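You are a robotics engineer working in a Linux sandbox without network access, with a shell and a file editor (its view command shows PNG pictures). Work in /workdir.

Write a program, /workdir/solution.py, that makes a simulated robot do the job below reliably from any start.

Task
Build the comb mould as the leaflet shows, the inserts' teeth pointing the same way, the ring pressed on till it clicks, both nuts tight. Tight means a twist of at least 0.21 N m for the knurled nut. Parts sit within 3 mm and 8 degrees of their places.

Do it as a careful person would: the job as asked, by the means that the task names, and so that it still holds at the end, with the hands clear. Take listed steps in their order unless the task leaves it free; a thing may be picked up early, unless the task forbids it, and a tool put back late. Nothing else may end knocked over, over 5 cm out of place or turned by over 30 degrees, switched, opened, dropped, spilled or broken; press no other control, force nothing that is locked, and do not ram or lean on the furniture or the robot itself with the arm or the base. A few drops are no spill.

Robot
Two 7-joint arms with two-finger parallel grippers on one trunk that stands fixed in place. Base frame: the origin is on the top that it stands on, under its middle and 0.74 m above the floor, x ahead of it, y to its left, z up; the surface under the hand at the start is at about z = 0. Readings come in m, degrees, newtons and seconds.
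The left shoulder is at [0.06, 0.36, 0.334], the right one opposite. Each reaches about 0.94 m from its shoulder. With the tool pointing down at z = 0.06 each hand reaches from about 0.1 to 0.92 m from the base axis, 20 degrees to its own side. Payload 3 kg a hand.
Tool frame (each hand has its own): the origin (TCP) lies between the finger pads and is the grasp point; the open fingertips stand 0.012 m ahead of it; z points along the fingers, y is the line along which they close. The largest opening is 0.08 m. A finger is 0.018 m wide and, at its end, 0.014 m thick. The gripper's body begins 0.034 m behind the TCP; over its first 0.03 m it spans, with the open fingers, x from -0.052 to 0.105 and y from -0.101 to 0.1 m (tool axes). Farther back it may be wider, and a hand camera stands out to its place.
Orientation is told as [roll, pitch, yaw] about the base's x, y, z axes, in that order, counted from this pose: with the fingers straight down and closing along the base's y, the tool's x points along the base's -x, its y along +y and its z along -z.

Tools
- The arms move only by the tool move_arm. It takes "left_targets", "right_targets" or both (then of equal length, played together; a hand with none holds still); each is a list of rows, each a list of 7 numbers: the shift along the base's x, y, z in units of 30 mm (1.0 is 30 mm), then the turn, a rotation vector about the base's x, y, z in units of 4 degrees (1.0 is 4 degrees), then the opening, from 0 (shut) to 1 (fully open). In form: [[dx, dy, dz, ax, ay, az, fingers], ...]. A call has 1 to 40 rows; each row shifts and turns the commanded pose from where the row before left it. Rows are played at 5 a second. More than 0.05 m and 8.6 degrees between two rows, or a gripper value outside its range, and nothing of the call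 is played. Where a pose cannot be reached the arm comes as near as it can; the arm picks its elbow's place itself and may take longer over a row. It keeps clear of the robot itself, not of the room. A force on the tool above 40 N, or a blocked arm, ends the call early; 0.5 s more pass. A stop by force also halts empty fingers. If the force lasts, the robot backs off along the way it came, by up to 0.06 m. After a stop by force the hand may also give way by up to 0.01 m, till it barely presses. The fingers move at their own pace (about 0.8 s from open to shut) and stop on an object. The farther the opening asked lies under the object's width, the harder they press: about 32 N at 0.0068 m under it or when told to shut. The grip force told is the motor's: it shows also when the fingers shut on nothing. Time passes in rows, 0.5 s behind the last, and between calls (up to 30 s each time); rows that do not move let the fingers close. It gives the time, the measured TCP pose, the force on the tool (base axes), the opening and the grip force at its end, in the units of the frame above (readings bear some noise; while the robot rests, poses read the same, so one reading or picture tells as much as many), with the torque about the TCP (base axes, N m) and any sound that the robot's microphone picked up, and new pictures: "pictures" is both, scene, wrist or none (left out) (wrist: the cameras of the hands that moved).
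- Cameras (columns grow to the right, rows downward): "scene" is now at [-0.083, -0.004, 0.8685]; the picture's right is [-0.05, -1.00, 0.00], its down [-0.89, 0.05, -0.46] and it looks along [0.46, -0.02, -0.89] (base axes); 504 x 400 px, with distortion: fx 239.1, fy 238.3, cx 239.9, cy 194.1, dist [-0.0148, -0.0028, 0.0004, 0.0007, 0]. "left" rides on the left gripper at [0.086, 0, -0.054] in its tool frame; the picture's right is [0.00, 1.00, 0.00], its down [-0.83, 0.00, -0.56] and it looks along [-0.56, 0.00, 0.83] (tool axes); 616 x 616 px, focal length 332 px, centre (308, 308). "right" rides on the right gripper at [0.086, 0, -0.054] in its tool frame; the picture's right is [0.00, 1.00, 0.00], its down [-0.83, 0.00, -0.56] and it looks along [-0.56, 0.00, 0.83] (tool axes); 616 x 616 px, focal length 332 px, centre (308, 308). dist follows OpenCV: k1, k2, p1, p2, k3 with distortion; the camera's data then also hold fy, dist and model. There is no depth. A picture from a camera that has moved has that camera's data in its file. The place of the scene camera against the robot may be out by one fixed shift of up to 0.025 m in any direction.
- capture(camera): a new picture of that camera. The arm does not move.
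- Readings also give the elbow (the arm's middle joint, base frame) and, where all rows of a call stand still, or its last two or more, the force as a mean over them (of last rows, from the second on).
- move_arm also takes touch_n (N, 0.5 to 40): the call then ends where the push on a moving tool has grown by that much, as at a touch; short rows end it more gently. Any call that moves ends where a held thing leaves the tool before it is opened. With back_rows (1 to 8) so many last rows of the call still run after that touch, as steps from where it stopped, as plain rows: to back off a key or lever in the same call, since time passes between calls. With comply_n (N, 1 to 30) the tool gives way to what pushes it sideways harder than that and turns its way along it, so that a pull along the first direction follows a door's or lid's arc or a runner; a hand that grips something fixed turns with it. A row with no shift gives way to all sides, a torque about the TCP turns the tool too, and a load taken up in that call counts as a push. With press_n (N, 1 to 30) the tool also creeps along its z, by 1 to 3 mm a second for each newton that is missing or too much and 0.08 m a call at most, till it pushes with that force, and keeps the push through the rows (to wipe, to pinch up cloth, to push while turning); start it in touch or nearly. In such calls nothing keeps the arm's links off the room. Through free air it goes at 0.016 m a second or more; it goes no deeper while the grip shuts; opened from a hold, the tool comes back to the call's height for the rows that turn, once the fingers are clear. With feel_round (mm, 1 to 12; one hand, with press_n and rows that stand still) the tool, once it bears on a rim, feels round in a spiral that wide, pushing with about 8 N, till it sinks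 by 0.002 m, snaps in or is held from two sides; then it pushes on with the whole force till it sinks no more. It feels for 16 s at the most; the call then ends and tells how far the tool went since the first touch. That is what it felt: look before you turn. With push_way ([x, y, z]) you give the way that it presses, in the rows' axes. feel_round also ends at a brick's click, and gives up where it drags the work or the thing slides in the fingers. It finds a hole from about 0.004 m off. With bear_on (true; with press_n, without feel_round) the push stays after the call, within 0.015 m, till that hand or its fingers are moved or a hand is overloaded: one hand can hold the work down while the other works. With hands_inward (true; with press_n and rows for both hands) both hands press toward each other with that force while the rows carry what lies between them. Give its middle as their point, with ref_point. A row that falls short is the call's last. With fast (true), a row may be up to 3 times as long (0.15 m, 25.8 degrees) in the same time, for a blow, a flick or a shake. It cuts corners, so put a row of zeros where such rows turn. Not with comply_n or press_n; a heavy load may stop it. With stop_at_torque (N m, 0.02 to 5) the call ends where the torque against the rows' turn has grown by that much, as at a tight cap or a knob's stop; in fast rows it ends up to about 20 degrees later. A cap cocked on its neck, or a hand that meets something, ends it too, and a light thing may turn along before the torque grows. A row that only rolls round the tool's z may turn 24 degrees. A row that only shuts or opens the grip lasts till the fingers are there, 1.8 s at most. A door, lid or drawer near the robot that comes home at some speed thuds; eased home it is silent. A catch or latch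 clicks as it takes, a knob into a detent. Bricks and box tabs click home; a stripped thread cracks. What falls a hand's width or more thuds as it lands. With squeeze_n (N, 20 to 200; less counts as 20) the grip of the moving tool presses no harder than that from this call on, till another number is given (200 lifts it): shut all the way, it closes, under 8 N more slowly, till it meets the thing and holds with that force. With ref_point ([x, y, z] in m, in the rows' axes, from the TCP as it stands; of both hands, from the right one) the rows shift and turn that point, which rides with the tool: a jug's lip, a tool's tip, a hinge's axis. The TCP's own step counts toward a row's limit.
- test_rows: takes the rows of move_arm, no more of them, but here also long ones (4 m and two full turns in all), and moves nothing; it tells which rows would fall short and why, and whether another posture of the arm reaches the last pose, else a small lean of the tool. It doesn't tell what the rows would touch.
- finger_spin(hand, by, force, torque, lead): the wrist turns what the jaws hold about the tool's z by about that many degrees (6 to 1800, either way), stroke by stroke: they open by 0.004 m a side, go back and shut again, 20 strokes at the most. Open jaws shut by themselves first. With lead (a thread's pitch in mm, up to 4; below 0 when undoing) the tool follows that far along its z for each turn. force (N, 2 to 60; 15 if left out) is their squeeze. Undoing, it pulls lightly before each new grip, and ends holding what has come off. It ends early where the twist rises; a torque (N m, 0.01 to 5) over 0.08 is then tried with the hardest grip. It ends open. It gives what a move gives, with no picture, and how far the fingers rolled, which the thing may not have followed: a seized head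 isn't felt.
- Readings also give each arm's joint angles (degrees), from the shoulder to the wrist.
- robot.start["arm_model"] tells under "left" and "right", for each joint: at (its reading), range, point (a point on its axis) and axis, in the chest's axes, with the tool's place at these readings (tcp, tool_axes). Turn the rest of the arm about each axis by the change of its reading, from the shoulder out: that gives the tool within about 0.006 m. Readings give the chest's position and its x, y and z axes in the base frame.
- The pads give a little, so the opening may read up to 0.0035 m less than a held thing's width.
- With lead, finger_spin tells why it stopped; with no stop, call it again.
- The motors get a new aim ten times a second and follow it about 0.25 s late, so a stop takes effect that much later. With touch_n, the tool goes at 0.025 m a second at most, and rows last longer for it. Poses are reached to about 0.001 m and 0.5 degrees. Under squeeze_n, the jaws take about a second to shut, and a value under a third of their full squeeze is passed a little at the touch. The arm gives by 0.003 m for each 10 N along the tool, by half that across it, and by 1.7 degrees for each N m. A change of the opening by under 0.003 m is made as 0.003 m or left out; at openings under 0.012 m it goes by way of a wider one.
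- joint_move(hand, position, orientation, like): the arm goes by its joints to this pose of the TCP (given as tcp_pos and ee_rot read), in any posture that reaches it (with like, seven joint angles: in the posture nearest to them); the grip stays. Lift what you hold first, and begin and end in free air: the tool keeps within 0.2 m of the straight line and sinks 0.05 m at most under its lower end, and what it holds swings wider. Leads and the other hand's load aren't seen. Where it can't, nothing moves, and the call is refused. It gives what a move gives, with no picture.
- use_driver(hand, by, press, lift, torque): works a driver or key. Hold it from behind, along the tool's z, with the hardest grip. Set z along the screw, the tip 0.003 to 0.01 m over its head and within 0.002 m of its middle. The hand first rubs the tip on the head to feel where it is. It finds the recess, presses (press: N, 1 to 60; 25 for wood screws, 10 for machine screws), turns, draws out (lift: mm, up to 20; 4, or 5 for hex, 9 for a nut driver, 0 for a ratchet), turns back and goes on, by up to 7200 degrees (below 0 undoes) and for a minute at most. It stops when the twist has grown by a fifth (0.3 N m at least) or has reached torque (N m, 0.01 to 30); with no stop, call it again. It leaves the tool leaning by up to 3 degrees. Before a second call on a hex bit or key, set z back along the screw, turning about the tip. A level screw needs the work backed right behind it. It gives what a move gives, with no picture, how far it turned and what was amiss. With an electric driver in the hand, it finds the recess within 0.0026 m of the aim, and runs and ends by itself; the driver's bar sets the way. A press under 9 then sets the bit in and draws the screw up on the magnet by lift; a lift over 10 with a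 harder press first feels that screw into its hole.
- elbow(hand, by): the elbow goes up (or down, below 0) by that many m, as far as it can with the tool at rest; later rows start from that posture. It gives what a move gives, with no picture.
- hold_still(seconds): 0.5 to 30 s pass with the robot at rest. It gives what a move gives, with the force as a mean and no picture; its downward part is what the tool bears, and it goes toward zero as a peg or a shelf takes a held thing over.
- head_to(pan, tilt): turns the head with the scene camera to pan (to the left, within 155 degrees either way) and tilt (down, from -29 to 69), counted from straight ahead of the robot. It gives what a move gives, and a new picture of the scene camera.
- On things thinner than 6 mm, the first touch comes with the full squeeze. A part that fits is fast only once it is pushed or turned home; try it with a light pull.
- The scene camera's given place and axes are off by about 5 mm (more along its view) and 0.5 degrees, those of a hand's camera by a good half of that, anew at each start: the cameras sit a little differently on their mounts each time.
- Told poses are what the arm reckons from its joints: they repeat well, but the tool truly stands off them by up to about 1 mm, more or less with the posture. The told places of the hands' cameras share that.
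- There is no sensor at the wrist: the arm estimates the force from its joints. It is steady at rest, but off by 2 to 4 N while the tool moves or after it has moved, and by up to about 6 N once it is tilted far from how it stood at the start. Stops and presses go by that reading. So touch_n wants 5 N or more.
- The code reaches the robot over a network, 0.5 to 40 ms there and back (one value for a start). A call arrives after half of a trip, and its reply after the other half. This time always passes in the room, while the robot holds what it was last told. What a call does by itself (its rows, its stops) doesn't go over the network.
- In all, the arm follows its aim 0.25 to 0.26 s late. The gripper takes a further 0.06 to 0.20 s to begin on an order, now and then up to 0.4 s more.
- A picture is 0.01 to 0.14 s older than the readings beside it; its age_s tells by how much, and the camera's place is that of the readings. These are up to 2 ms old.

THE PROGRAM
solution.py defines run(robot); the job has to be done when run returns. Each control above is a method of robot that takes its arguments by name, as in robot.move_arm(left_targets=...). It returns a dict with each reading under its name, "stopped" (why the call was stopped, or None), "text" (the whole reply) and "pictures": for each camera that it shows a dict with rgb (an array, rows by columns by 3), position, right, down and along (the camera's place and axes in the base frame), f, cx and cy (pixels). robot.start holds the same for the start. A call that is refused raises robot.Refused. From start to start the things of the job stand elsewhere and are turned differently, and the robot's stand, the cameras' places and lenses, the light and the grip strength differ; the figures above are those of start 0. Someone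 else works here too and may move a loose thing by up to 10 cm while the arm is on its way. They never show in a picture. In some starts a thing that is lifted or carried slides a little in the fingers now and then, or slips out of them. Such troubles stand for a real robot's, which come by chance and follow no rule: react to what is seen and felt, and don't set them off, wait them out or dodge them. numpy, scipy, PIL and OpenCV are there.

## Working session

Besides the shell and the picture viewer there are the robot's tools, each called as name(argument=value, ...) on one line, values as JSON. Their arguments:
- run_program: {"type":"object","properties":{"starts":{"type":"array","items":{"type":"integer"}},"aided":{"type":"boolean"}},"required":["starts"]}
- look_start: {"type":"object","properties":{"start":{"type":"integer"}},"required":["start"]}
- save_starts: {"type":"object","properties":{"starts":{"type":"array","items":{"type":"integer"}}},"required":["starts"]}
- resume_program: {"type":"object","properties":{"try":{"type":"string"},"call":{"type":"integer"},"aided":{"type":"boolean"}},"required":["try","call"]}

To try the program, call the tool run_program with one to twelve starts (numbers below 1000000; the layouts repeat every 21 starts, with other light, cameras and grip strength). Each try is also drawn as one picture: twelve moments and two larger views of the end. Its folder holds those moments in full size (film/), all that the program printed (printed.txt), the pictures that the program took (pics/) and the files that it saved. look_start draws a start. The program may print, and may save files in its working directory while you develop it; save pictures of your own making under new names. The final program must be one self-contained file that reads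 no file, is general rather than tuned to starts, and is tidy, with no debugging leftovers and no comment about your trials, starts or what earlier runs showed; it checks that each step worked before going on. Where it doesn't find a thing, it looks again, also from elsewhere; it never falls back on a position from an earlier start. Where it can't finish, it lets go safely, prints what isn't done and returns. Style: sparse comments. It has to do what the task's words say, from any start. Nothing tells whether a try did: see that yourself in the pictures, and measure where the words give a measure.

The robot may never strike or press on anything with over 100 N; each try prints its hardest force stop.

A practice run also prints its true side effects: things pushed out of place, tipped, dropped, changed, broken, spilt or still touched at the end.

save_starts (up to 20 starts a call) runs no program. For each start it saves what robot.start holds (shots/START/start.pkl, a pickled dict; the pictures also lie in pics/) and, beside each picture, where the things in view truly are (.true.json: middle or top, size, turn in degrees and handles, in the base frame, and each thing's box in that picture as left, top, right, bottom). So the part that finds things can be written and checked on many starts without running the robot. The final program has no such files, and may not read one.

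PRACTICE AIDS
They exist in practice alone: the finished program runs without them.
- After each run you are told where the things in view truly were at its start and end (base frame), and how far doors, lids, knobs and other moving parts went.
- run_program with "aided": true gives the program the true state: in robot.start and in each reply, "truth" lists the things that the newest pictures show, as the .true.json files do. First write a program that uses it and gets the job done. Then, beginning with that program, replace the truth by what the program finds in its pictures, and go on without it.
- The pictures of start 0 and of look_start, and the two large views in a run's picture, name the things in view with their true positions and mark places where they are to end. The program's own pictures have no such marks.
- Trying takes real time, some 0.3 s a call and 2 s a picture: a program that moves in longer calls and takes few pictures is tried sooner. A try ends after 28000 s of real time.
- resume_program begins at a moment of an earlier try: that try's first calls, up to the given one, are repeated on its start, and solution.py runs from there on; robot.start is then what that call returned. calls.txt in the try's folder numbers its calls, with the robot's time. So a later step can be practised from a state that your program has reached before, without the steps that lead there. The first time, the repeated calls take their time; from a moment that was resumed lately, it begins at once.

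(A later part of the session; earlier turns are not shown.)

```bash
cd /workdir; ls; wc -l src/*; ls runs 2>/dev/null | tail
```

```text
exp
pics
runs
shots
solution.py
src
start0
tools
v
   92 src/a_geom.py
  166 src/b_shapes.py
  257 src/c_vision.py
  212 src/d_find.py
  247 src/e_arm.py
  321 src/f_cell.py
  198 src/g_plan.py
   96 src/h_work.py
  324 src/i_do.py
 1913 total
018_start5
019_start1
020_start10
021_start0
021_start1
021_start10
021_start5
022_start1
023_start1
024_start1
```

```bash
cd /workdir; cat src/a_geom.py src/b_shapes.py
```

```text
"""Builds the comb mould: finds the parts with the cameras and stacks them in the leaflet's order."""
import copy
import heapq
import itertools
from collections import namedtuple

import cv2
import numpy as np
from scipy import fft, ndimage
from scipy.linalg import block_diag
from scipy.spatial.transform import Rotation

MM = 1e-3
HANDS = ("left", "right")
UPRIGHT = np.eye(4)
DOWN = np.diag([-1.0, 1.0, -1.0, 1.0])


# ---------------------------------------------------------------- geometry

def shift(x=0.0, y=0.0, z=0.0):
    T = np.eye(4)
    T[:3, 3] = x, y, z
    return T


def turn(x=0.0, y=0.0, z=0.0):
    T = np.eye(4)
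    T[:3, :3] = Rotation.from_rotvec([x, y, z], degrees=True).as_matrix()
    return T


def planar(x, y, yaw=0.0, z=0.0):
    return shift(x, y, z) @ turn(z=yaw)


def up(pose, height):
    return shift(z=height) @ pose


def nudge(v):
    """The pose change for three shifts (m) and a rotation vector (rad)."""
    return shift(*v[:3]) @ turn(*np.degrees(v[3:6]))


def inv(T):
    return np.linalg.inv(T)


def apply(T, points):
    return points @ np.swapaxes(T[..., :3, :3], -1, -2) + T[..., None, :3, 3]


def yaw_of(T):
    return np.degrees(np.arctan2(T[1, 0], T[0, 0]))


def tilt_of(T):
    return np.degrees(np.arccos(np.clip(T[2, 2], -1, 1)))


def rotvec_of(T):
    return Rotation.from_matrix(T[..., :3, :3]).as_rotvec()


def flat(T, z=0.0):
    return planar(T[0, 3], T[1, 3], yaw_of(T), z)


def spun(poses, period, step=30):
    """The poses, each turned in all the ways that leave a part of that period looking the same."""
    return np.array([pose @ turn(z=yaw) for pose in poses for yaw in np.arange(0, 360, period or step)])


def gap(A, B):
    return float(np.hypot(*(A[:2, 3] - B[:2, 3])))


def wrap(angle, period=360.0):
    return (angle + period / 2) % period - period / 2


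def unit(v):
    return v / (np.linalg.norm(v, axis=-1, keepdims=True) + 1e-12)


def grid(*axes):
    return np.stack(np.meshgrid(*axes, indexing="ij"), -1).reshape(-1, len(axes))


def span(a, b, step):
    return np.linspace(a, b, int(np.ceil(np.linalg.norm(np.subtract(b, a)) / step)) + 1)


# ---------------------------------------------------------------- shapes

X, Y, Z = np.eye(3)
CORNERS = grid(*[(-1, 1)] * 3)


def compass(count):
    angles = np.linspace(0, 2 * np.pi, count, endpoint=False)
    return np.column_stack([np.cos(angles), np.sin(angles), 0 * angles])


class Shape:
    """Edges to match in pictures and boxes that take up room; sizes are given in mm.

    An edge point's row holds its place, its tangent, the normals of the two faces that meet there,
    the radius of the rod whose side it is, and its weight. The tilts are those at which the shape can rest.
    """

    def __init__(self, length, width, height, period=180.0, step=1.5, tilts=(0, 90, 180)):
        self.size = np.array([length, width, height]) * MM
        self.period, self.step, self.tilts = period, step, tilts
        self.round = period == 0
        self.rows, self.boxes = np.zeros((0, 14)), np.zeros((0, 6))
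        self.grooves = None

    def edge(self, points, tangents, facing=Z, beside=None, radius=0.0, weight=1.0):
        columns = (points * MM, tangents, facing, facing if beside is None else beside, [radius * MM], [weight])
        rows = [np.broadcast_to(c, (len(points), np.shape(c)[-1])) for c in columns]
        self.rows = np.vstack([self.rows, np.hstack(rows)])
        return self

    def line(self, a, b, **how):
        return self.edge(span(a, b, self.step), unit(np.subtract(b, a)), **how)

    def frame(self, length, width, z, facing=Z, rim=False, corner=3, at=0):
        for out, reach, side in ((X, length, width), (-X, length, width), (Y, width, length), (-Y, width, length)):
            middle, half = out * reach / 2 + (at, 0, z), np.cross(Z, out) * (side / 2 - corner)
            self.line(middle - half, middle + half, facing=facing, beside=out if rim else None)
        return self

    def circle(self, diameter, z, at=((0, 0),), facing=Z, rim=False, **how):
        out = compass(max(16, int(np.pi * diameter)))
        for x, y in at:
            self.edge(out * diameter / 2 + (x, y, z), np.cross(Z, out), facing, out if rim else None, **how)
        return self

    def bore(self, diameter, high, at=((0, 0),)):
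        return self.circle(diameter, high, at).circle(diameter, 0, at, -Z)

    def box(self, length, width, low, high, at=((0, 0),)):
        for x, y in at:
            box = np.array([x, y, (low + high) / 2, length / 2, width / 2, (high - low) / 2])
            self.boxes = np.vstack([self.boxes, box * MM])
        return self

    def slab(self, length, width, height):
        self.box(length, width, 0, height).frame(length, width, height, rim=True).frame(length, width, 0, -Z, True)
        for x, y in grid((-1, 1), (-1, 1)):
            corner = np.array([x * length / 2, y * width / 2, 0])
            self.line(corner + 3 * Z, corner + (height - 3) * Z, facing=x * X, beside=y * Y)
        return self

    def rod(self, diameter, low, high, at=((0, 0),), weight=1.0):
        for (x, y), side in itertools.product(at, (-1, 1)):
            self.line((x, y, low + 1), (x, y, high - 1.5), facing=0 * Z, radius=side * diameter / 2, weight=weight)
        return self.box(diameter, diameter, low, high, at)

    def rims(self, diameter, low, high):
        return self.circle(diameter, high, rim=True).circle(diameter, low, facing=-Z, rim=True)

    def coil_end(self, diameter, wire, z, facing):
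        """A ring of round wire, of which the outline shows."""
        self.circle(diameter, z, facing=facing, rim=True, radius=-facing[2] * wire / 2)
        return self.circle(diameter, z, facing=facing, radius=facing[2] * wire / 2)

    def hull(self):
        outward = CORNERS if not self.round else np.vstack([compass(24) + Z, compass(24) - Z])
        return np.vstack([box[:3] + outward * box[3:] for box in self.boxes])

    def resting(self, rotation):
        """The stance in which the shape, turned like that, rests on a level surface."""
        points = apply(rotation, self.hull())
        middle = (points.min(0) + points.max(0)) / 2
        return shift(-middle[0], -middle[1], -points[:, 2].min()) @ rotation

    def stances(self):
        turns = [turn(y=tilt) for tilt in self.tilts] + [turn(x=90)] * (90 in self.tilts and not self.round)
        return [self.resting(rotation) for rotation in turns]


def pair(x, y=0):
    return (-x, -y), (x, y)


INSERT_FACE = grid(np.arange(-23.5, 24, 0.7), np.arange(-17.5, 18, 1.4), [14]) * MM


def comb_insert(side, teeth):
    """Half of the comb: the teeth point along -y and the spine is closed towards side * x."""
    s = Shape(50, 38, 14, period=360, step=1.0).slab(49.8, 38, 14)
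    s.line((side * 17, 14.5, 14), (-side * 23, 14.5, 14)).line((side * 21, 7, 14), (side * 21, 11, 14))
    x, y, _ = INSERT_FACE.T / MM
    in_tooth = np.any([np.abs(x - middle) < width / 2 for middle, width in teeth], 0) & (y > -15) & (y < 6)
    s.grooves = in_tooth | ((np.abs(y - 10.3) < 4.2) & (side * x < 21))
    return s


STUD, RETURN_PIN, EJECTOR_PIN = 66, 38, 16
SHAPES = {
    "base": Shape(190, 90, 97, step=2.0, tilts=(0,)).box(190, 90, 0, 16).frame(189.2, 89.2, 15.3, corner=5)
    .rod(7.8, 16, 97, pair(STUD)).circle(5.8, 97, pair(STUD)).circle(4, 25, pair(0, 15))
    .circle(3, 23, pair(STUD, 19) + pair(STUD, -19)).box(5, 35, 16, 23, pair(STUD) + ((0, 0),)),
    "spacer": Shape(24, 56, 32, tilts=(0, 90)).slab(24, 56, 32).bore(9.2, 32).bore(6.1, 32, pair(0, 19)),
    "ejector": Shape(100, 50, 48).slab(100, 50, 10).bore(6.8, 10, pair(0, 15)).circle(6, 39, pair(RETURN_PIN))
    .rod(7.9, 10, 39, pair(RETURN_PIN), 0.5).rod(4.8, 10, 48, pair(EJECTOR_PIN), 0.5),
    "spring": Shape(16, 16, 22, 0, tilts=(0, 90)).rod(15.5, 0, 22, weight=0.5)
    .coil_end(12.6, 3.2, 20.4, Z).coil_end(12.6, 3.2, 1.6, -Z),
    "cavity": Shape(160, 56, 16, step=2.0).slab(160, 56, 16).frame(101, 38.8, 16, corner=1).bore(8.8, 16, pair(STUD))
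    .bore(9.4, 10, pair(RETURN_PIN)).bore(6.2, 10, pair(EJECTOR_PIN)),
    "brass": comb_insert(-1, [(-12.5 + 6.96 * i, 2.8) for i in range(6)]),
    "copper": comb_insert(1, [(-22.45 + 3.61 * i, 1.4) for i in range(12)]),
    "bush": Shape(16, 16, 14, 0, tilts=(0, 90)).rod(15.9, 0, 14).rims(16, 1, 13).bore(13.8, 14).bore(8.6, 14),
    "top": Shape(160, 56, 20, step=2.0).slab(160, 56, 20).bore(16.8, 20, pair(STUD)).circle(12.8, 20),
    "sprue": Shape(22, 22, 23, 0, tilts=(0, 63, 90, 129, 180)).rod(22, 11, 19).rims(22, 11, 18).rod(11, 0, 11)
    .circle(10.5, 0, facing=-Z, rim=True).box(14, 14, 19, 23).circle(14, 22.7, rim=True).circle(2.1, 21, weight=0.5),
    "ring": Shape(42, 42, 12, 0).rod(42, 0, 12).rims(41.4, 0.2, 11.7).circle(15.3, 12).circle(23, 0, facing=-Z),
    "nut": Shape(30, 30, 16, 0).rod(29.6, 5, 16).rims(29.7, 4.8, 16).bore(8.5, 16).box(20, 20, 0, 5)
    .circle(20, 0, facing=-Z, rim=True),
    "stand": Shape(36, 36, 14, 90, tilts=(0,)).slab(36, 36, 14).circle(14, 14),
}


def leaflet_point(u, v):
    """A place on the leaflet's face in mm: u to the right of its middle, v up from its foot."""
    return np.array([u, -93 + 0.472 * v, 3 + 0.882 * v])


def leaflet_shape():
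    s = Shape(420, 193, 265, period=360, step=10)
    for left, right, low, high in ((-210, 210, 0, 297), (48, 193, 11, 82)):
        corners = [leaflet_point(*c) for c in ((left, low), (right, low), (right, high), (left, high))]
        for a, b in zip(corners, np.roll(corners, 1, 0)):
            s.line(a, b, facing=(0, -0.882, 0.472))
    for v in range(0, 297, 33):
        _, y, z = leaflet_point(0, v + 33)
        s.box(420, 93 - y, z - 29, z, [(0, (93 + y) / 2 + 2)])
    return s


def tape_shape():
    s = Shape(792, 292, 0, step=8)
    for x, less in itertools.product((-252, 252), (0, 24)):
        s.frame(288 - less, 292 - less, 0, corner=12, at=x)
    return s


def fingers_shape():
    """The edges of the open fingers that their own camera sees, in the tool frame."""
    s = Shape(18, 120, 40, period=360, step=1.0)
    ends = (((9, 49.1, -4), (9, 49.1, 9)), ((9, 54.1, -4), (9, 54.1, 9)), ((9, 41, 10.1), (9, 53, 10.1)),
            ((9, 48.6, -6), (9, 57, -19)), ((9, 56, -6), (9, 61, -13.2)), ((8, 48, -5.2), (-8, 48, -5.2)))
    for side, line in itertools.product((-1, 1), ends):
        s.line(*np.multiply(line, (1, side, 1)) - (0, 0, 0.8), facing=X)
    return s
```

```bash
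cd /workdir; cat src/c_vision.py src/d_find.py
```

```text
# ---------------------------------------------------------------- pictures

class Thing:
    """A part or a fixture. Its stance tells how it lies on its footing, the level frame under its middle."""

    def __init__(self, kind, pose, shape=None, stance=UPRIGHT):
        self.kind, self.pose, self.shape, self.stance = kind, pose, shape or SHAPES[kind], stance
        self.seated = self.lost = False

    @property
    def footing(self):
        return self.pose @ inv(self.stance)

    @property
    def extent(self):
        return np.abs(self.stance[:3, :3]) @ self.shape.size

    @property
    def upright(self):
        return self.stance[2, 2] > 0.99

    @property
    def spins(self):
        return self.shape.round and abs(self.stance[2, 2]) > 0.99

    def bottom(self, pose=None):
        return apply(self.pose if pose is None else pose, self.shape.hull())[:, 2].min()

    def level(self):
        self.pose = flat(self.footing, self.footing[2, 3]) @ self.stance

    def blocks(self):
        return [(self.pose @ shift(*b[:3]), b[3:]) for b in self.shape.boxes]


def behind(points, camera, half):
    """Which points a box around the origin hides from the camera."""
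    with np.errstate(all="ignore"):
        t0, t1 = (-half - points) / (camera - points), (half - points) / (camera - points)
    enter, leave = np.minimum(t0, t1).max(1), np.maximum(t0, t1).min(1)
    return (enter < leave) & (leave > 0.01) & (enter < 1)


class Eye:
    """How a camera truly sits against its told place."""

    def __init__(self):
        self.error, self.sighted = np.zeros(6), np.zeros(6)

    def sight(self, views):
        self.error[:3] -= finger_offset(views) @ views[0].mount[:3, :3]
        self.sighted = self.error.copy()


class View:
    def __init__(self, picture, eye, mount=None, opening=0.08):
        self.eye, self.mount = eye, mount
        self.told = np.eye(4)
        axes = np.array([picture[k] for k in ("right", "down", "along")]).T
        self.told[:3, :3] = Rotation.from_matrix(axes).as_matrix()
        self.told[:3, 3] = picture["position"]
        self.focal = np.array([picture["f"], picture.get("fy", picture["f"])])
        self.middle = np.array([picture["cx"], picture["cy"]]) - 0.5
        self.radial = picture.get("dist", [0, 0])[:2]
        self.rgb = np.ascontiguousarray(picture["rgb"], np.uint8)
        self.tool = None if mount is None else self.told @ inv(mount)
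        self.blind = [] if mount is None else [(self.tool @ T, half) for T, half in hand_boxes(opening)[:5]]
        self.cached_field = None

    @property
    def pose(self):
        return self.told @ nudge(self.eye.error)

    def project(self, points):
        pose = self.pose
        c = (points - pose[:3, 3]) @ pose[:3, :3]
        uv = c[..., :2] / np.maximum(c[..., 2:], 1e-3)
        r2 = np.minimum((uv ** 2).sum(-1, keepdims=True), 3.0)
        return uv * (1 + self.radial[0] * r2 + self.radial[1] * r2 ** 2) * self.focal + self.middle

    def inside(self, uv, border=5):
        return ((uv > border) & (uv < np.array(self.rgb.shape[1::-1]) - 1 - border)).all(-1)

    def sample(self, uv, image=None):
        image = self.rgb.astype(np.float32) if image is None else image
        flat_uv = np.clip(uv.reshape(-1, 2), -9, 9999).astype(np.float32)
        count = len(flat_uv)
        padded = np.resize(flat_uv, (count // 1024 + 1, 1024, 2))
        out = cv2.remap(image, padded, None, cv2.INTER_LINEAR)
        return out.reshape(padded.size // 2, -1)[:count].reshape(*uv.shape[:-1], -1)

    def sees(self, points, blocks=()):
        """Which points lie in the picture with neither the hand nor a block before them."""
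        seen = self.inside(self.project(points))
        camera = self.pose[:3, 3]
        for T, half in [*self.blind, *blocks]:
            seen[seen] = ~behind((points[seen] - T[:3, 3]) @ T[:3, :3], (camera - T[:3, 3]) @ T[:3, :3], half)
        return seen

    def keep_yellow(self):
        """Turns the picture into one of how yellow things are, which leaves only a spring's outline."""
        level = np.clip(yellowness(cv2.GaussianBlur(self.rgb.astype(np.float32), (0, 0), 1)) / 0.35, 0, 1)
        self.rgb, self.cached_field = np.dstack([30 + 200 * level] * 3).astype(np.uint8), None

    @property
    def field(self):
        if self.cached_field is None:
            self.cached_field = direction_field(self.rgb, 1.0)
        return self.cached_field


def yellowness(rgb):
    return (rgb[..., :2].min(2) - rgb[..., 2]) / (rgb.mean(2) + 20)


def direction_field(image, blur):
    """Edge direction as a doubled-angle vector that is about 1 long on any clear edge."""
    level = cv2.GaussianBlur(np.log(image.astype(np.float32) + 20), (0, 0), 0.7)
    gu, gv = (cv2.Sobel(level, cv2.CV_32F, *d, scale=1 / 8) for d in ((1, 0), (0, 1)))
    tensor = np.dstack([(gu * gu - gv * gv).sum(2), 2 * (gu * gv).sum(2), (gu * gu + gv * gv).sum(2)])
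    tensor = cv2.GaussianBlur(tensor, (0, 0), blur)
    around = cv2.GaussianBlur(tensor[..., 2], (0, 0), 3 * blur)
    return tensor[..., :2] / (0.75 * tensor[..., 2] + 0.5 * around + 0.035 ** 2)[..., None]


def outline(view, thing, others=()):
    """The thing's edge points that the view can show: places and tangents in its own frame, weights."""
    rows, camera = thing.shape.rows, (inv(thing.pose) @ view.pose)[:3, 3]
    to_camera, tangents, normals = unit(camera - rows[:, :3]), rows[:, 3:6], rows[:, 6:12].reshape(-1, 2, 3)
    points = rows[:, :3] + rows[:, 12:13] * unit(np.cross(tangents, to_camera))
    rod = ~normals.any((1, 2))
    seen = np.where(rod, np.abs(to_camera[:, 2]) < 0.97, (normals @ to_camera[..., None]).max((1, 2)) > 0.12)
    for box in thing.shape.boxes:
        apart = seen & (np.abs(rows[:, :3] - box[:3]) > box[3:] + 0.6 * MM).any(1)
        half = box[3:] * ((0.87, 0.87, 1) if thing.shape.round else 1)
        seen[apart] = ~behind(points[apart] - box[:3], camera - box[:3], half)
    blocks = [b for o in others if o is not thing and gap(o.pose, thing.pose) < 0.4 for b in o.blocks()]
    seen[seen] = view.sees(apply(thing.pose, points[seen]), blocks)
    clear = rod | ((normals @ thing.pose[2, :3]).max(1) > 0.4)
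    return points[seen], tangents[seen], (rows[:, 13] * np.where(clear, 1.0, 0.3))[seen]


def image_edges(view, pose, points, tangents):
    uv = view.project(apply(pose, points))
    along = unit(view.project(apply(pose, points + tangents * 1e-4)) - uv)
    return uv, np.stack([-along[..., 1], along[..., 0]], -1)


def edge_scores(views, thing, poses, others=(), most=120):
    """How well the pictures' edge directions agree with the thing at each of the poses."""
    total, weights = np.zeros(len(poses)), 1e-9
    for view in views:
        points, tangents, weight = outline(view, thing, others)
        if len(points) < 8:
            continue
        pick = np.linspace(0, len(points) - 1, min(most, len(points))).astype(int)
        for start in range(0, len(poses), 2000):
            uv, n = image_edges(view, poses[start:start + 2000], points[pick], tangents[pick])
            f = view.sample(uv, view.field)
            match = f[..., 0] * (n[..., 0] ** 2 - n[..., 1] ** 2) + f[..., 1] * 2 * n[..., 0] * n[..., 1]
            total[start:start + 2000] += match @ weight[pick] * len(points) / len(pick)
        weights += weight.sum()
    return total / weights


def pose_grid(pose, reach, step, swing=0.0, turn_step=1.0):
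    offsets = np.arange(-round(reach / step), round(reach / step) + 1) * step
    turns = np.arange(-round(swing / turn_step), round(swing / turn_step) + 1) * turn_step
    return placed(pose, grid(offsets, offsets, turns))


def placed(frame, xy_yaw):
    T = np.tile(np.eye(4), (len(xy_yaw), 1, 1))
    T[:, :2, 3] = xy_yaw[:, :2]
    T[:, :3, :3] = Rotation.from_euler("z", xy_yaw[:, 2:], degrees=True).as_matrix()
    return frame @ T


def search(views, thing, reach, swing=0.0, others=()):
    """Moves the thing on its footing's plane to where it matches best."""
    distance = min(np.linalg.norm(v.pose[:3, 3] - thing.pose[:3, 3]) / v.focal[0] for v in views)
    step = max(2 * distance, reach / 15)
    turn_step = np.degrees(2 * step / np.hypot(*thing.extent[:2]))
    poses = pose_grid(thing.footing, reach, step, 0 if thing.spins else swing, turn_step) @ thing.stance
    scores = edge_scores(views, thing, poses, others)
    thing.pose = poses[scores.argmax()]
    return scores.max()


def find_edges(view, uv, normal, reach):
    """Offset along each normal to the nearest strong edge, its strength and which side is brighter."""
    s = np.arange(-reach - 2, reach + 2.1, 0.5)
    across = np.array([-1.2, 0, 1.2])[:, None, None, None] * (normal[:, ::-1] * (1, -1))[:, None]
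    profile = view.sample(uv[:, None] + s[:, None] * normal[:, None] + across).mean(0)
    slope = 2 * ndimage.gaussian_filter1d(profile, 1.2, axis=1, order=1)
    strength = np.linalg.norm(slope, axis=2)
    peak = (strength[:, 1:-1] > strength[:, :-2]) & (strength[:, 1:-1] >= strength[:, 2:]) & (abs(s[1:-1]) <= reach)
    k = (peak * np.sqrt(strength[:, 1:-1]) * np.exp(-(s[1:-1] / reach) ** 2)).argmax(1) + 1
    i = np.arange(len(uv))
    a, b, c = strength[i, k - 1], strength[i, k], strength[i, k + 1]
    offset = s[k] + 0.25 * (a - c) / np.minimum(a - 2 * b + c, -1e-6) * peak[i, k - 1]
    clear = peak[i, k - 1] * b / np.sqrt(profile[i, k].mean(1) + 20)
    return offset, clear, np.sign(slope[i, k].sum(1))


def sigma(xy, z, tilt, yaw):
    return np.array([xy * MM, xy * MM, z * MM, *np.radians([tilt, tilt, yaw])])


ON_BENCH, ON_MOULD = sigma(20, 0.4, 0.1, 10), sigma(20, 2, 3, 10)
EYE_SIGMA = sigma(0.3, 0.3, 0.3, 0.3)


def fit(views, things, others=(), spread=ON_BENCH, axes=UPRIGHT, eyes=(), reaches=(4, 3, 2, 2, 1.5, 1.5)):
    """Fits the poses, and the given eyes, to the pictures' edges; gives each thing's share of matched edge.

    The spread is how far a pose may be off at the outset, along and about the given axes.
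    """
    anchors = [t.pose for t in things]
    count = 6 * (len(things) + len(eyes))
    scales = [np.kron(np.eye(2), axes[:3, :3].T @ a[:3, :3]) / spread[:, None] for a in anchors]
    stiff = block_diag(*[s.T @ s for s in scales], *[np.diag(EYE_SIGMA ** -2)] * len(eyes))
    for reach in reaches:
        H, g, tally = np.zeros((count, count)), np.zeros(count), np.zeros((len(things), 2))
        for (k, thing), view in itertools.product(enumerate(things), views):
            points, tangents, weight = outline(view, thing, others)
            if len(points) < 8:
                continue
            uv, normal = image_edges(view, thing.pose, points, tangents)
            offset, clear, bright = find_edges(view, uv, normal, reach)
            good = clear ** 2 / (clear ** 2 + 0.4 ** 2)
            tally[k] += (weight * good) @ np.exp(-offset ** 2 / 2), weight.sum()
            to_camera = inv(view.pose) @ thing.pose
            c = apply(to_camera, points)
            pull = np.column_stack([normal, -(normal * c[:, :2]).sum(1) / c[:, 2]]) * view.focal[0] / c[:, 2:]
            own = pull @ to_camera[:3, :3]
            J, columns = [own, np.cross(points, own)], list(range(6 * k, 6 * k + 6))
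            if view.eye in eyes:
                J += [-pull, -np.cross(c, pull)]
                columns += list(6 * (len(things) + eyes.index(view.eye)) + np.arange(6))
            J = np.hstack(J)
            w = weight * good / (1 + (offset / (0.4 * reach)) ** 2) ** 2
            # Glare shifts all edges of a thing towards their dark side; that shift is solved for and dropped.
            glare = np.column_stack([J, offset]).T @ (w * bright)
            norm = w.sum() + 4
            H[np.ix_(columns, columns)] += J.T @ (J * w[:, None]) - np.outer(glare[:-1], glare[:-1]) / norm
            g[columns] += J.T @ (w * offset) - glare[:-1] * glare[-1] / norm
        off = [inv(a) @ t.pose for a, t in zip(anchors, things)]
        off = np.concatenate([np.r_[D[:3, 3], rotvec_of(D)] for D in off] + [e.error - e.sighted for e in eyes])
        steps = np.linalg.solve(H + stiff, g - stiff @ off).reshape(-1, 6)
        for thing, step in zip(things, steps):
            thing.pose = thing.pose @ nudge(step)
        for eye, step in zip(eyes, steps[len(things):]):
            eye.error = eye.error + step
    return tally[:, 0] / (tally[:, 1] + 5)


# ---------------------------------------------------------------- finding things

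FOUND, GROOVED = 0.5, 0.4
INSERTS = ("brass", "copper")


def plane(xs, ys, z):
    return np.dstack([*np.meshgrid(xs, ys, indexing="ij"), np.full((len(xs), len(ys)), z)])


def find_bench(view):
    """The frame between the two taped squares; its y runs towards the wall or away from it."""
    step = 4 * MM
    xs, ys = np.arange(-0.3, 1.3, step), np.arange(-0.8, 0.9, step)
    yellow = yellowness(view.sample(view.project(plane(xs, ys, 0.0))))
    tape = np.clip(yellow - cv2.medianBlur(yellow, 5), -0.1, 0.25)
    tape = cv2.GaussianBlur(tape, (0, 0), 0.8)
    side = Shape(0, 0, 0, step=8).frame(280, 280, 0).rows[:, :3]
    lines = np.vstack([side + (x, 0, 0) for x in (-0.252, 0.252)])
    best = (-1, None)
    for yaw in np.arange(0, 180, 0.75):
        kernel = np.zeros((221, 221), np.float32)
        kernel[tuple((apply(turn(z=yaw), lines)[:, :2] / step + 110.5).astype(int).T)] = 1 / len(lines)
        scores = cv2.filter2D(tape, -1, kernel, borderType=cv2.BORDER_CONSTANT)
        i, j = np.unravel_index(scores.argmax(), scores.shape)
        best = max(best, (scores[i, j], planar(xs[i], ys[j], yaw)), key=lambda b: b[0])
    return best


def find_leaflet(view, bench):
    """Match, the leaflet, and the bench frame turned so that its y runs towards the wall."""
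    found = []
    for frame in (bench, bench @ turn(z=180)):
        leaflet = Thing("leaflet", frame @ shift(0, 0.27), leaflet_shape())
        places = grid(np.arange(-0.4, 0.4, 0.006), np.arange(0.15, 0.36, 0.006), np.arange(-15, 16, 1.5))
        poses = placed(frame, places)
        in_sight = view.inside(view.project(apply(poses, leaflet.shape.rows[::8, :3]))).mean(1)
        share = len(outline(view, leaflet)[0]) / len(leaflet.shape.rows)
        scores = edge_scores([view], leaflet, poses, most=90) * np.minimum(in_sight, share)
        leaflet.pose = poses[scores.argmax()]
        found.append((scores.max(), leaflet, frame))
    return max(found, key=lambda f: f[0])


def finger_offset(views):
    """Where a hand's open fingers show, against where they should, in the tool frame."""
    mean = copy.copy(views[0])
    mean.rgb = np.mean([v.rgb for v in views], 0).astype(np.uint8)
    mean.told, mean.blind, mean.cached_field = mean.mount, [], None
    fingers = Thing("fingers", np.eye(4), fingers_shape())
    for reach, step in ((12, 1.0), (1.2, 0.15)):
        offsets = grid(*[span(-reach, reach, step) * MM] * 3)
        poses = np.tile(fingers.pose, (len(offsets), 1, 1))
        poses[:, :3, 3] += offsets
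        fingers.pose = poses[edge_scores([mean], fingers, poses, most=70).argmax()]
    return fingers.pose[:3, 3]


def level_field(views, xs, ys, z, blocks):
    """The views' mean edge direction on a level plane, as complex numbers."""
    points, total, count = plane(xs, ys, z), 0, 0.7
    for view in views:
        coarse = points[::8, ::8].reshape(-1, 3)
        seen = view.sees(coarse, blocks) & (unit(view.pose[:3, 3] - coarse)[:, 2] > 0.5)
        seen = ndimage.binary_erosion(seen.reshape(points[::8, ::8].shape[:2]), border_value=1)
        weight = np.kron(seen, np.ones((8, 8), np.float32))[:len(xs), :len(ys)]
        field = np.zeros(weight.shape, np.complex64)
        for part in ndimage.find_objects(weight.astype(int)):
            f = direction_field(view.sample(view.project(points[part])), 1.0)
            field[part] = -f[..., 0] + 1j * f[..., 1]
        total, count = total + field * weight, count + weight
    return total / count


def upper_face(thing):
    """The edges of the thing's widest upper face on its footing: places, tangents and weights."""
    rows, stance = thing.shape.rows, thing.stance
    rows = rows[(rows[:, 6:12].reshape(-1, 2, 3) @ stance[2, :3]).max(1) > 0.99]
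    tangents = rows[:, 3:6] @ stance[:3, :3].T
    places = apply(stance, rows[:, :3]) + rows[:, 12:13] * np.cross(tangents, Z)
    widest = np.abs(places[:, 2] - places[np.hypot(*places.T[:2]).argmax(), 2]) < 1.2 * MM
    return places[widest], tangents[widest], rows[widest, 13] / rows[widest, 13].sum()


def face_poses(views, thing, spots, others, most):
    """Where, in the region of these spots on one level, the thing's upper face shows best."""
    places, tangents, weights = upper_face(thing)
    step, level = (1 if thing.shape.round else 2) * MM, spots[0, 2]
    half = int(np.hypot(*thing.extent[:2]) / 2 / step) + 2
    xs, ys = (np.arange(a.min() - 0.005 - half * step, a.max() + 0.005 + half * step, step) for a in spots.T[:2])
    size = [fft.next_fast_len(len(a)) for a in (xs, ys)]
    screens = [b for o in others if o.kind == "leaflet" for b in o.blocks()]
    spectrum = fft.fft2(level_field(views, xs, ys, level + places[0, 2], screens).astype(np.complex64), size)
    best, best_yaw = np.full(size, -1.0), np.zeros(size)
    for yaw in np.arange(0, 1 if thing.spins else thing.shape.period if thing.upright else 360, 80 / half):
        kernel = np.zeros(size, np.complex64)
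        np.add.at(kernel, tuple(np.round(apply(turn(z=yaw), places)[:, :2] / step).astype(int).T),
                  -(apply(turn(z=yaw), tangents) @ (1, 1j, 0)) ** 2 * weights)
        scores = fft.ifft2(spectrum * fft.fft2(kernel).conj()).real
        best_yaw[scores > best], best = yaw, np.maximum(best, scores)
    best = best[half:len(xs) - half, half:len(ys) - half]
    i, j = np.nonzero((best == ndimage.maximum_filter(best, half)) & (best > 0.1))
    order = np.argsort(-best[i, j])[:most]
    i, j = i[order] + half, j[order] + half
    return placed(shift(z=level), np.column_stack([xs[i], ys[j], best_yaw[i, j]])) @ thing.stance


def busy_spots(views, spots, others, most):
    """Those places near the spots, on their level and clear of the others, around which most edges run all ways."""
    low, high = spots.min(0), spots.max(0)
    spots = grid(span(low[0], high[0], 0.005), span(low[1], high[1], 0.005), [low[2]])
    blocks = [(T, half + (0.005, 0.005, 0)) for o in others for T, half in o.blocks()]
    points, total, count = spots + 0.008 * Z, 0, 0.7
    for view in views:
        mixed = cv2.GaussianBlur(np.linalg.norm(view.field, axis=2), (0, 0), 7) \
            - np.linalg.norm(cv2.GaussianBlur(view.field, (0, 0), 7), axis=2)
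        seen = view.sees(points, blocks) & (unit(view.pose[:3, 3] - points)[:, 2] > 0.5)
        total, count = total + view.sample(view.project(points), mixed)[:, 0] * seen, count + seen
    worth, chosen = total / count, []
    while len(chosen) < most and worth.max() > 0.02:
        chosen.append(spots[worth.argmax()])
        worth[np.linalg.norm(spots - chosen[-1], axis=1) < 0.018] = 0
    return chosen


def lying_pose(views, thing, spot, others):
    """Where near the spot a round thing on its side matches best."""
    thing.pose, tries = shift(*spot) @ thing.stance, []
    views = best_views(views, thing, others, 3)
    for yaw in range(0, 360 if 180 in thing.shape.tilts else 180, 15):
        footing = planar(*spot[:2], yaw, spot[2])
        thing.pose, poses = footing @ thing.stance, pose_grid(footing, 0.012, 0.0012) @ thing.stance
        scores = edge_scores(views, thing, poses, others, most=50)
        tries.append((scores.max(), poses[scores.argmax()]))
    return max(tries, key=lambda t: t[0])[1]


def best_views(views, thing, others, most=5):
    worth = [len(outline(v, thing, others)[0]) * (v.pose[2, 3] - thing.pose[2, 3])
             / np.linalg.norm(v.pose[:3, 3] - thing.pose[:3, 3]) ** 2 for v in views]
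    return [views[k] for k in np.argsort(worth)[::-1][:most] if worth[k] > 0.3 * max(worth)]


def groove_match(views, kind, pose):
    """How well the dark marks on an insert's face agree with this kind's grooves."""
    points, scores = apply(pose, INSERT_FACE + span(-1.5, 1.5, 0.5)[:, None, None] * X * MM), []
    for view in views:
        seen = view.sees(points[3])
        if seen.mean() > 0.6:
            light = np.log(view.sample(view.project(points[:, seen])).sum(2) + 30 + 1e-3 * points[:, seen, 0])
            scores.append(-np.corrcoef(light, SHAPES[kind].grooves[seen])[-1, :-1].min())
    return np.mean(scores or [0.0])


def overlap(a, b):
    """Do the two stand on one level, with the middle of one lying on the other?"""
    return abs(a.footing[2, 3] - b.footing[2, 3]) < 0.008 and any(
        (np.abs((inv(s.footing) @ t.footing)[:2, 3]) < s.extent[:2] / 2 + 0.3 * t.extent[:2].min()).all()
        for s, t in ((a, b), (b, a)))


def confirm(views, thing, others, **how):
    """Fits the thing and rates the result; what is truly there gets more than FOUND."""
    match = fit(views, [thing], others, **how)[0]
    return (match + edge_scores(views, thing, thing.pose[None], others)[0]) / 2


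def rate(views, thing, others):
    """Fits and rates a guess at a thing; standing upright speaks for it."""
    views = [] if any(overlap(thing, o) for o in others) else best_views(views, thing, others)
    if not views:
        return 0.0
    search(views, thing, 0.005, 0, others)
    rating = confirm(views, thing, others, spread=ON_BENCH if thing.footing[2, 3] < 0.005 else ON_MOULD)
    if rating > FOUND and thing.upright and thing.kind in INSERTS:
        match = {kind: groove_match(views, kind, thing.pose) for kind in INSERTS}
        return rating + 0.2 if match[thing.kind] == max(match.values()) > GROOVED else 0.0
    return rating + 0.05 * thing.upright * (rating > FOUND)


def guesses(views, kind, spots, others, fallen):
    """Rated guesses at a thing of this kind among the spots; standing upright unless it may have fallen."""
    things, levels = [], spots[:, 2].round(3)
    for level in np.unique(levels):
        here = spots[levels == level]
        most = min(len(here), 12)
        for stance in SHAPES[kind].stances() if fallen else [UPRIGHT]:
            guess = Thing(kind, stance, stance=stance)
            if guess.shape.round and not guess.spins:
                poses = [lying_pose(views, guess, spot, others) for spot in busy_spots(views, here, others, most)]
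            else:
                poses = face_poses(views, guess, here, others, most)
            if guess.upright and kind in INSERTS:
                poses = spun(poses, 180)
            things += [Thing(kind, pose, stance=stance) for pose in poses]
    return [(rate(views, thing, others), thing) for thing in things]


def recognise(views, kinds, spots, others, fallen=False):
    """Those of the wanted kinds that rest among the spots: first the blocks, then the small round parts."""
    found = []
    for small in (False, True):
        group = [kind for kind in dict.fromkeys(kinds) if SHAPES[kind].round == small]
        rated = sorted((g for kind in group for g in guesses(views, kind, spots, others + found, fallen)), key=lambda g: -g[0])
        for rating, thing in rated:
            wanted = kinds.count(thing.kind) > sum(t.kind == thing.kind for t in found)
            if rating > FOUND and wanted and not any(overlap(thing, t) for t in found):
                found.append(thing)
        for kind in group: note("recognise", kind, [("+" * (t in found), round(float(r), 2), int(tilt_of(t.stance)), (t.footing[:3, 3] * 1e3).astype(int).tolist()) for r, t in rated if t.kind == kind][:kinds.count(kind) + 2])
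    return found
```

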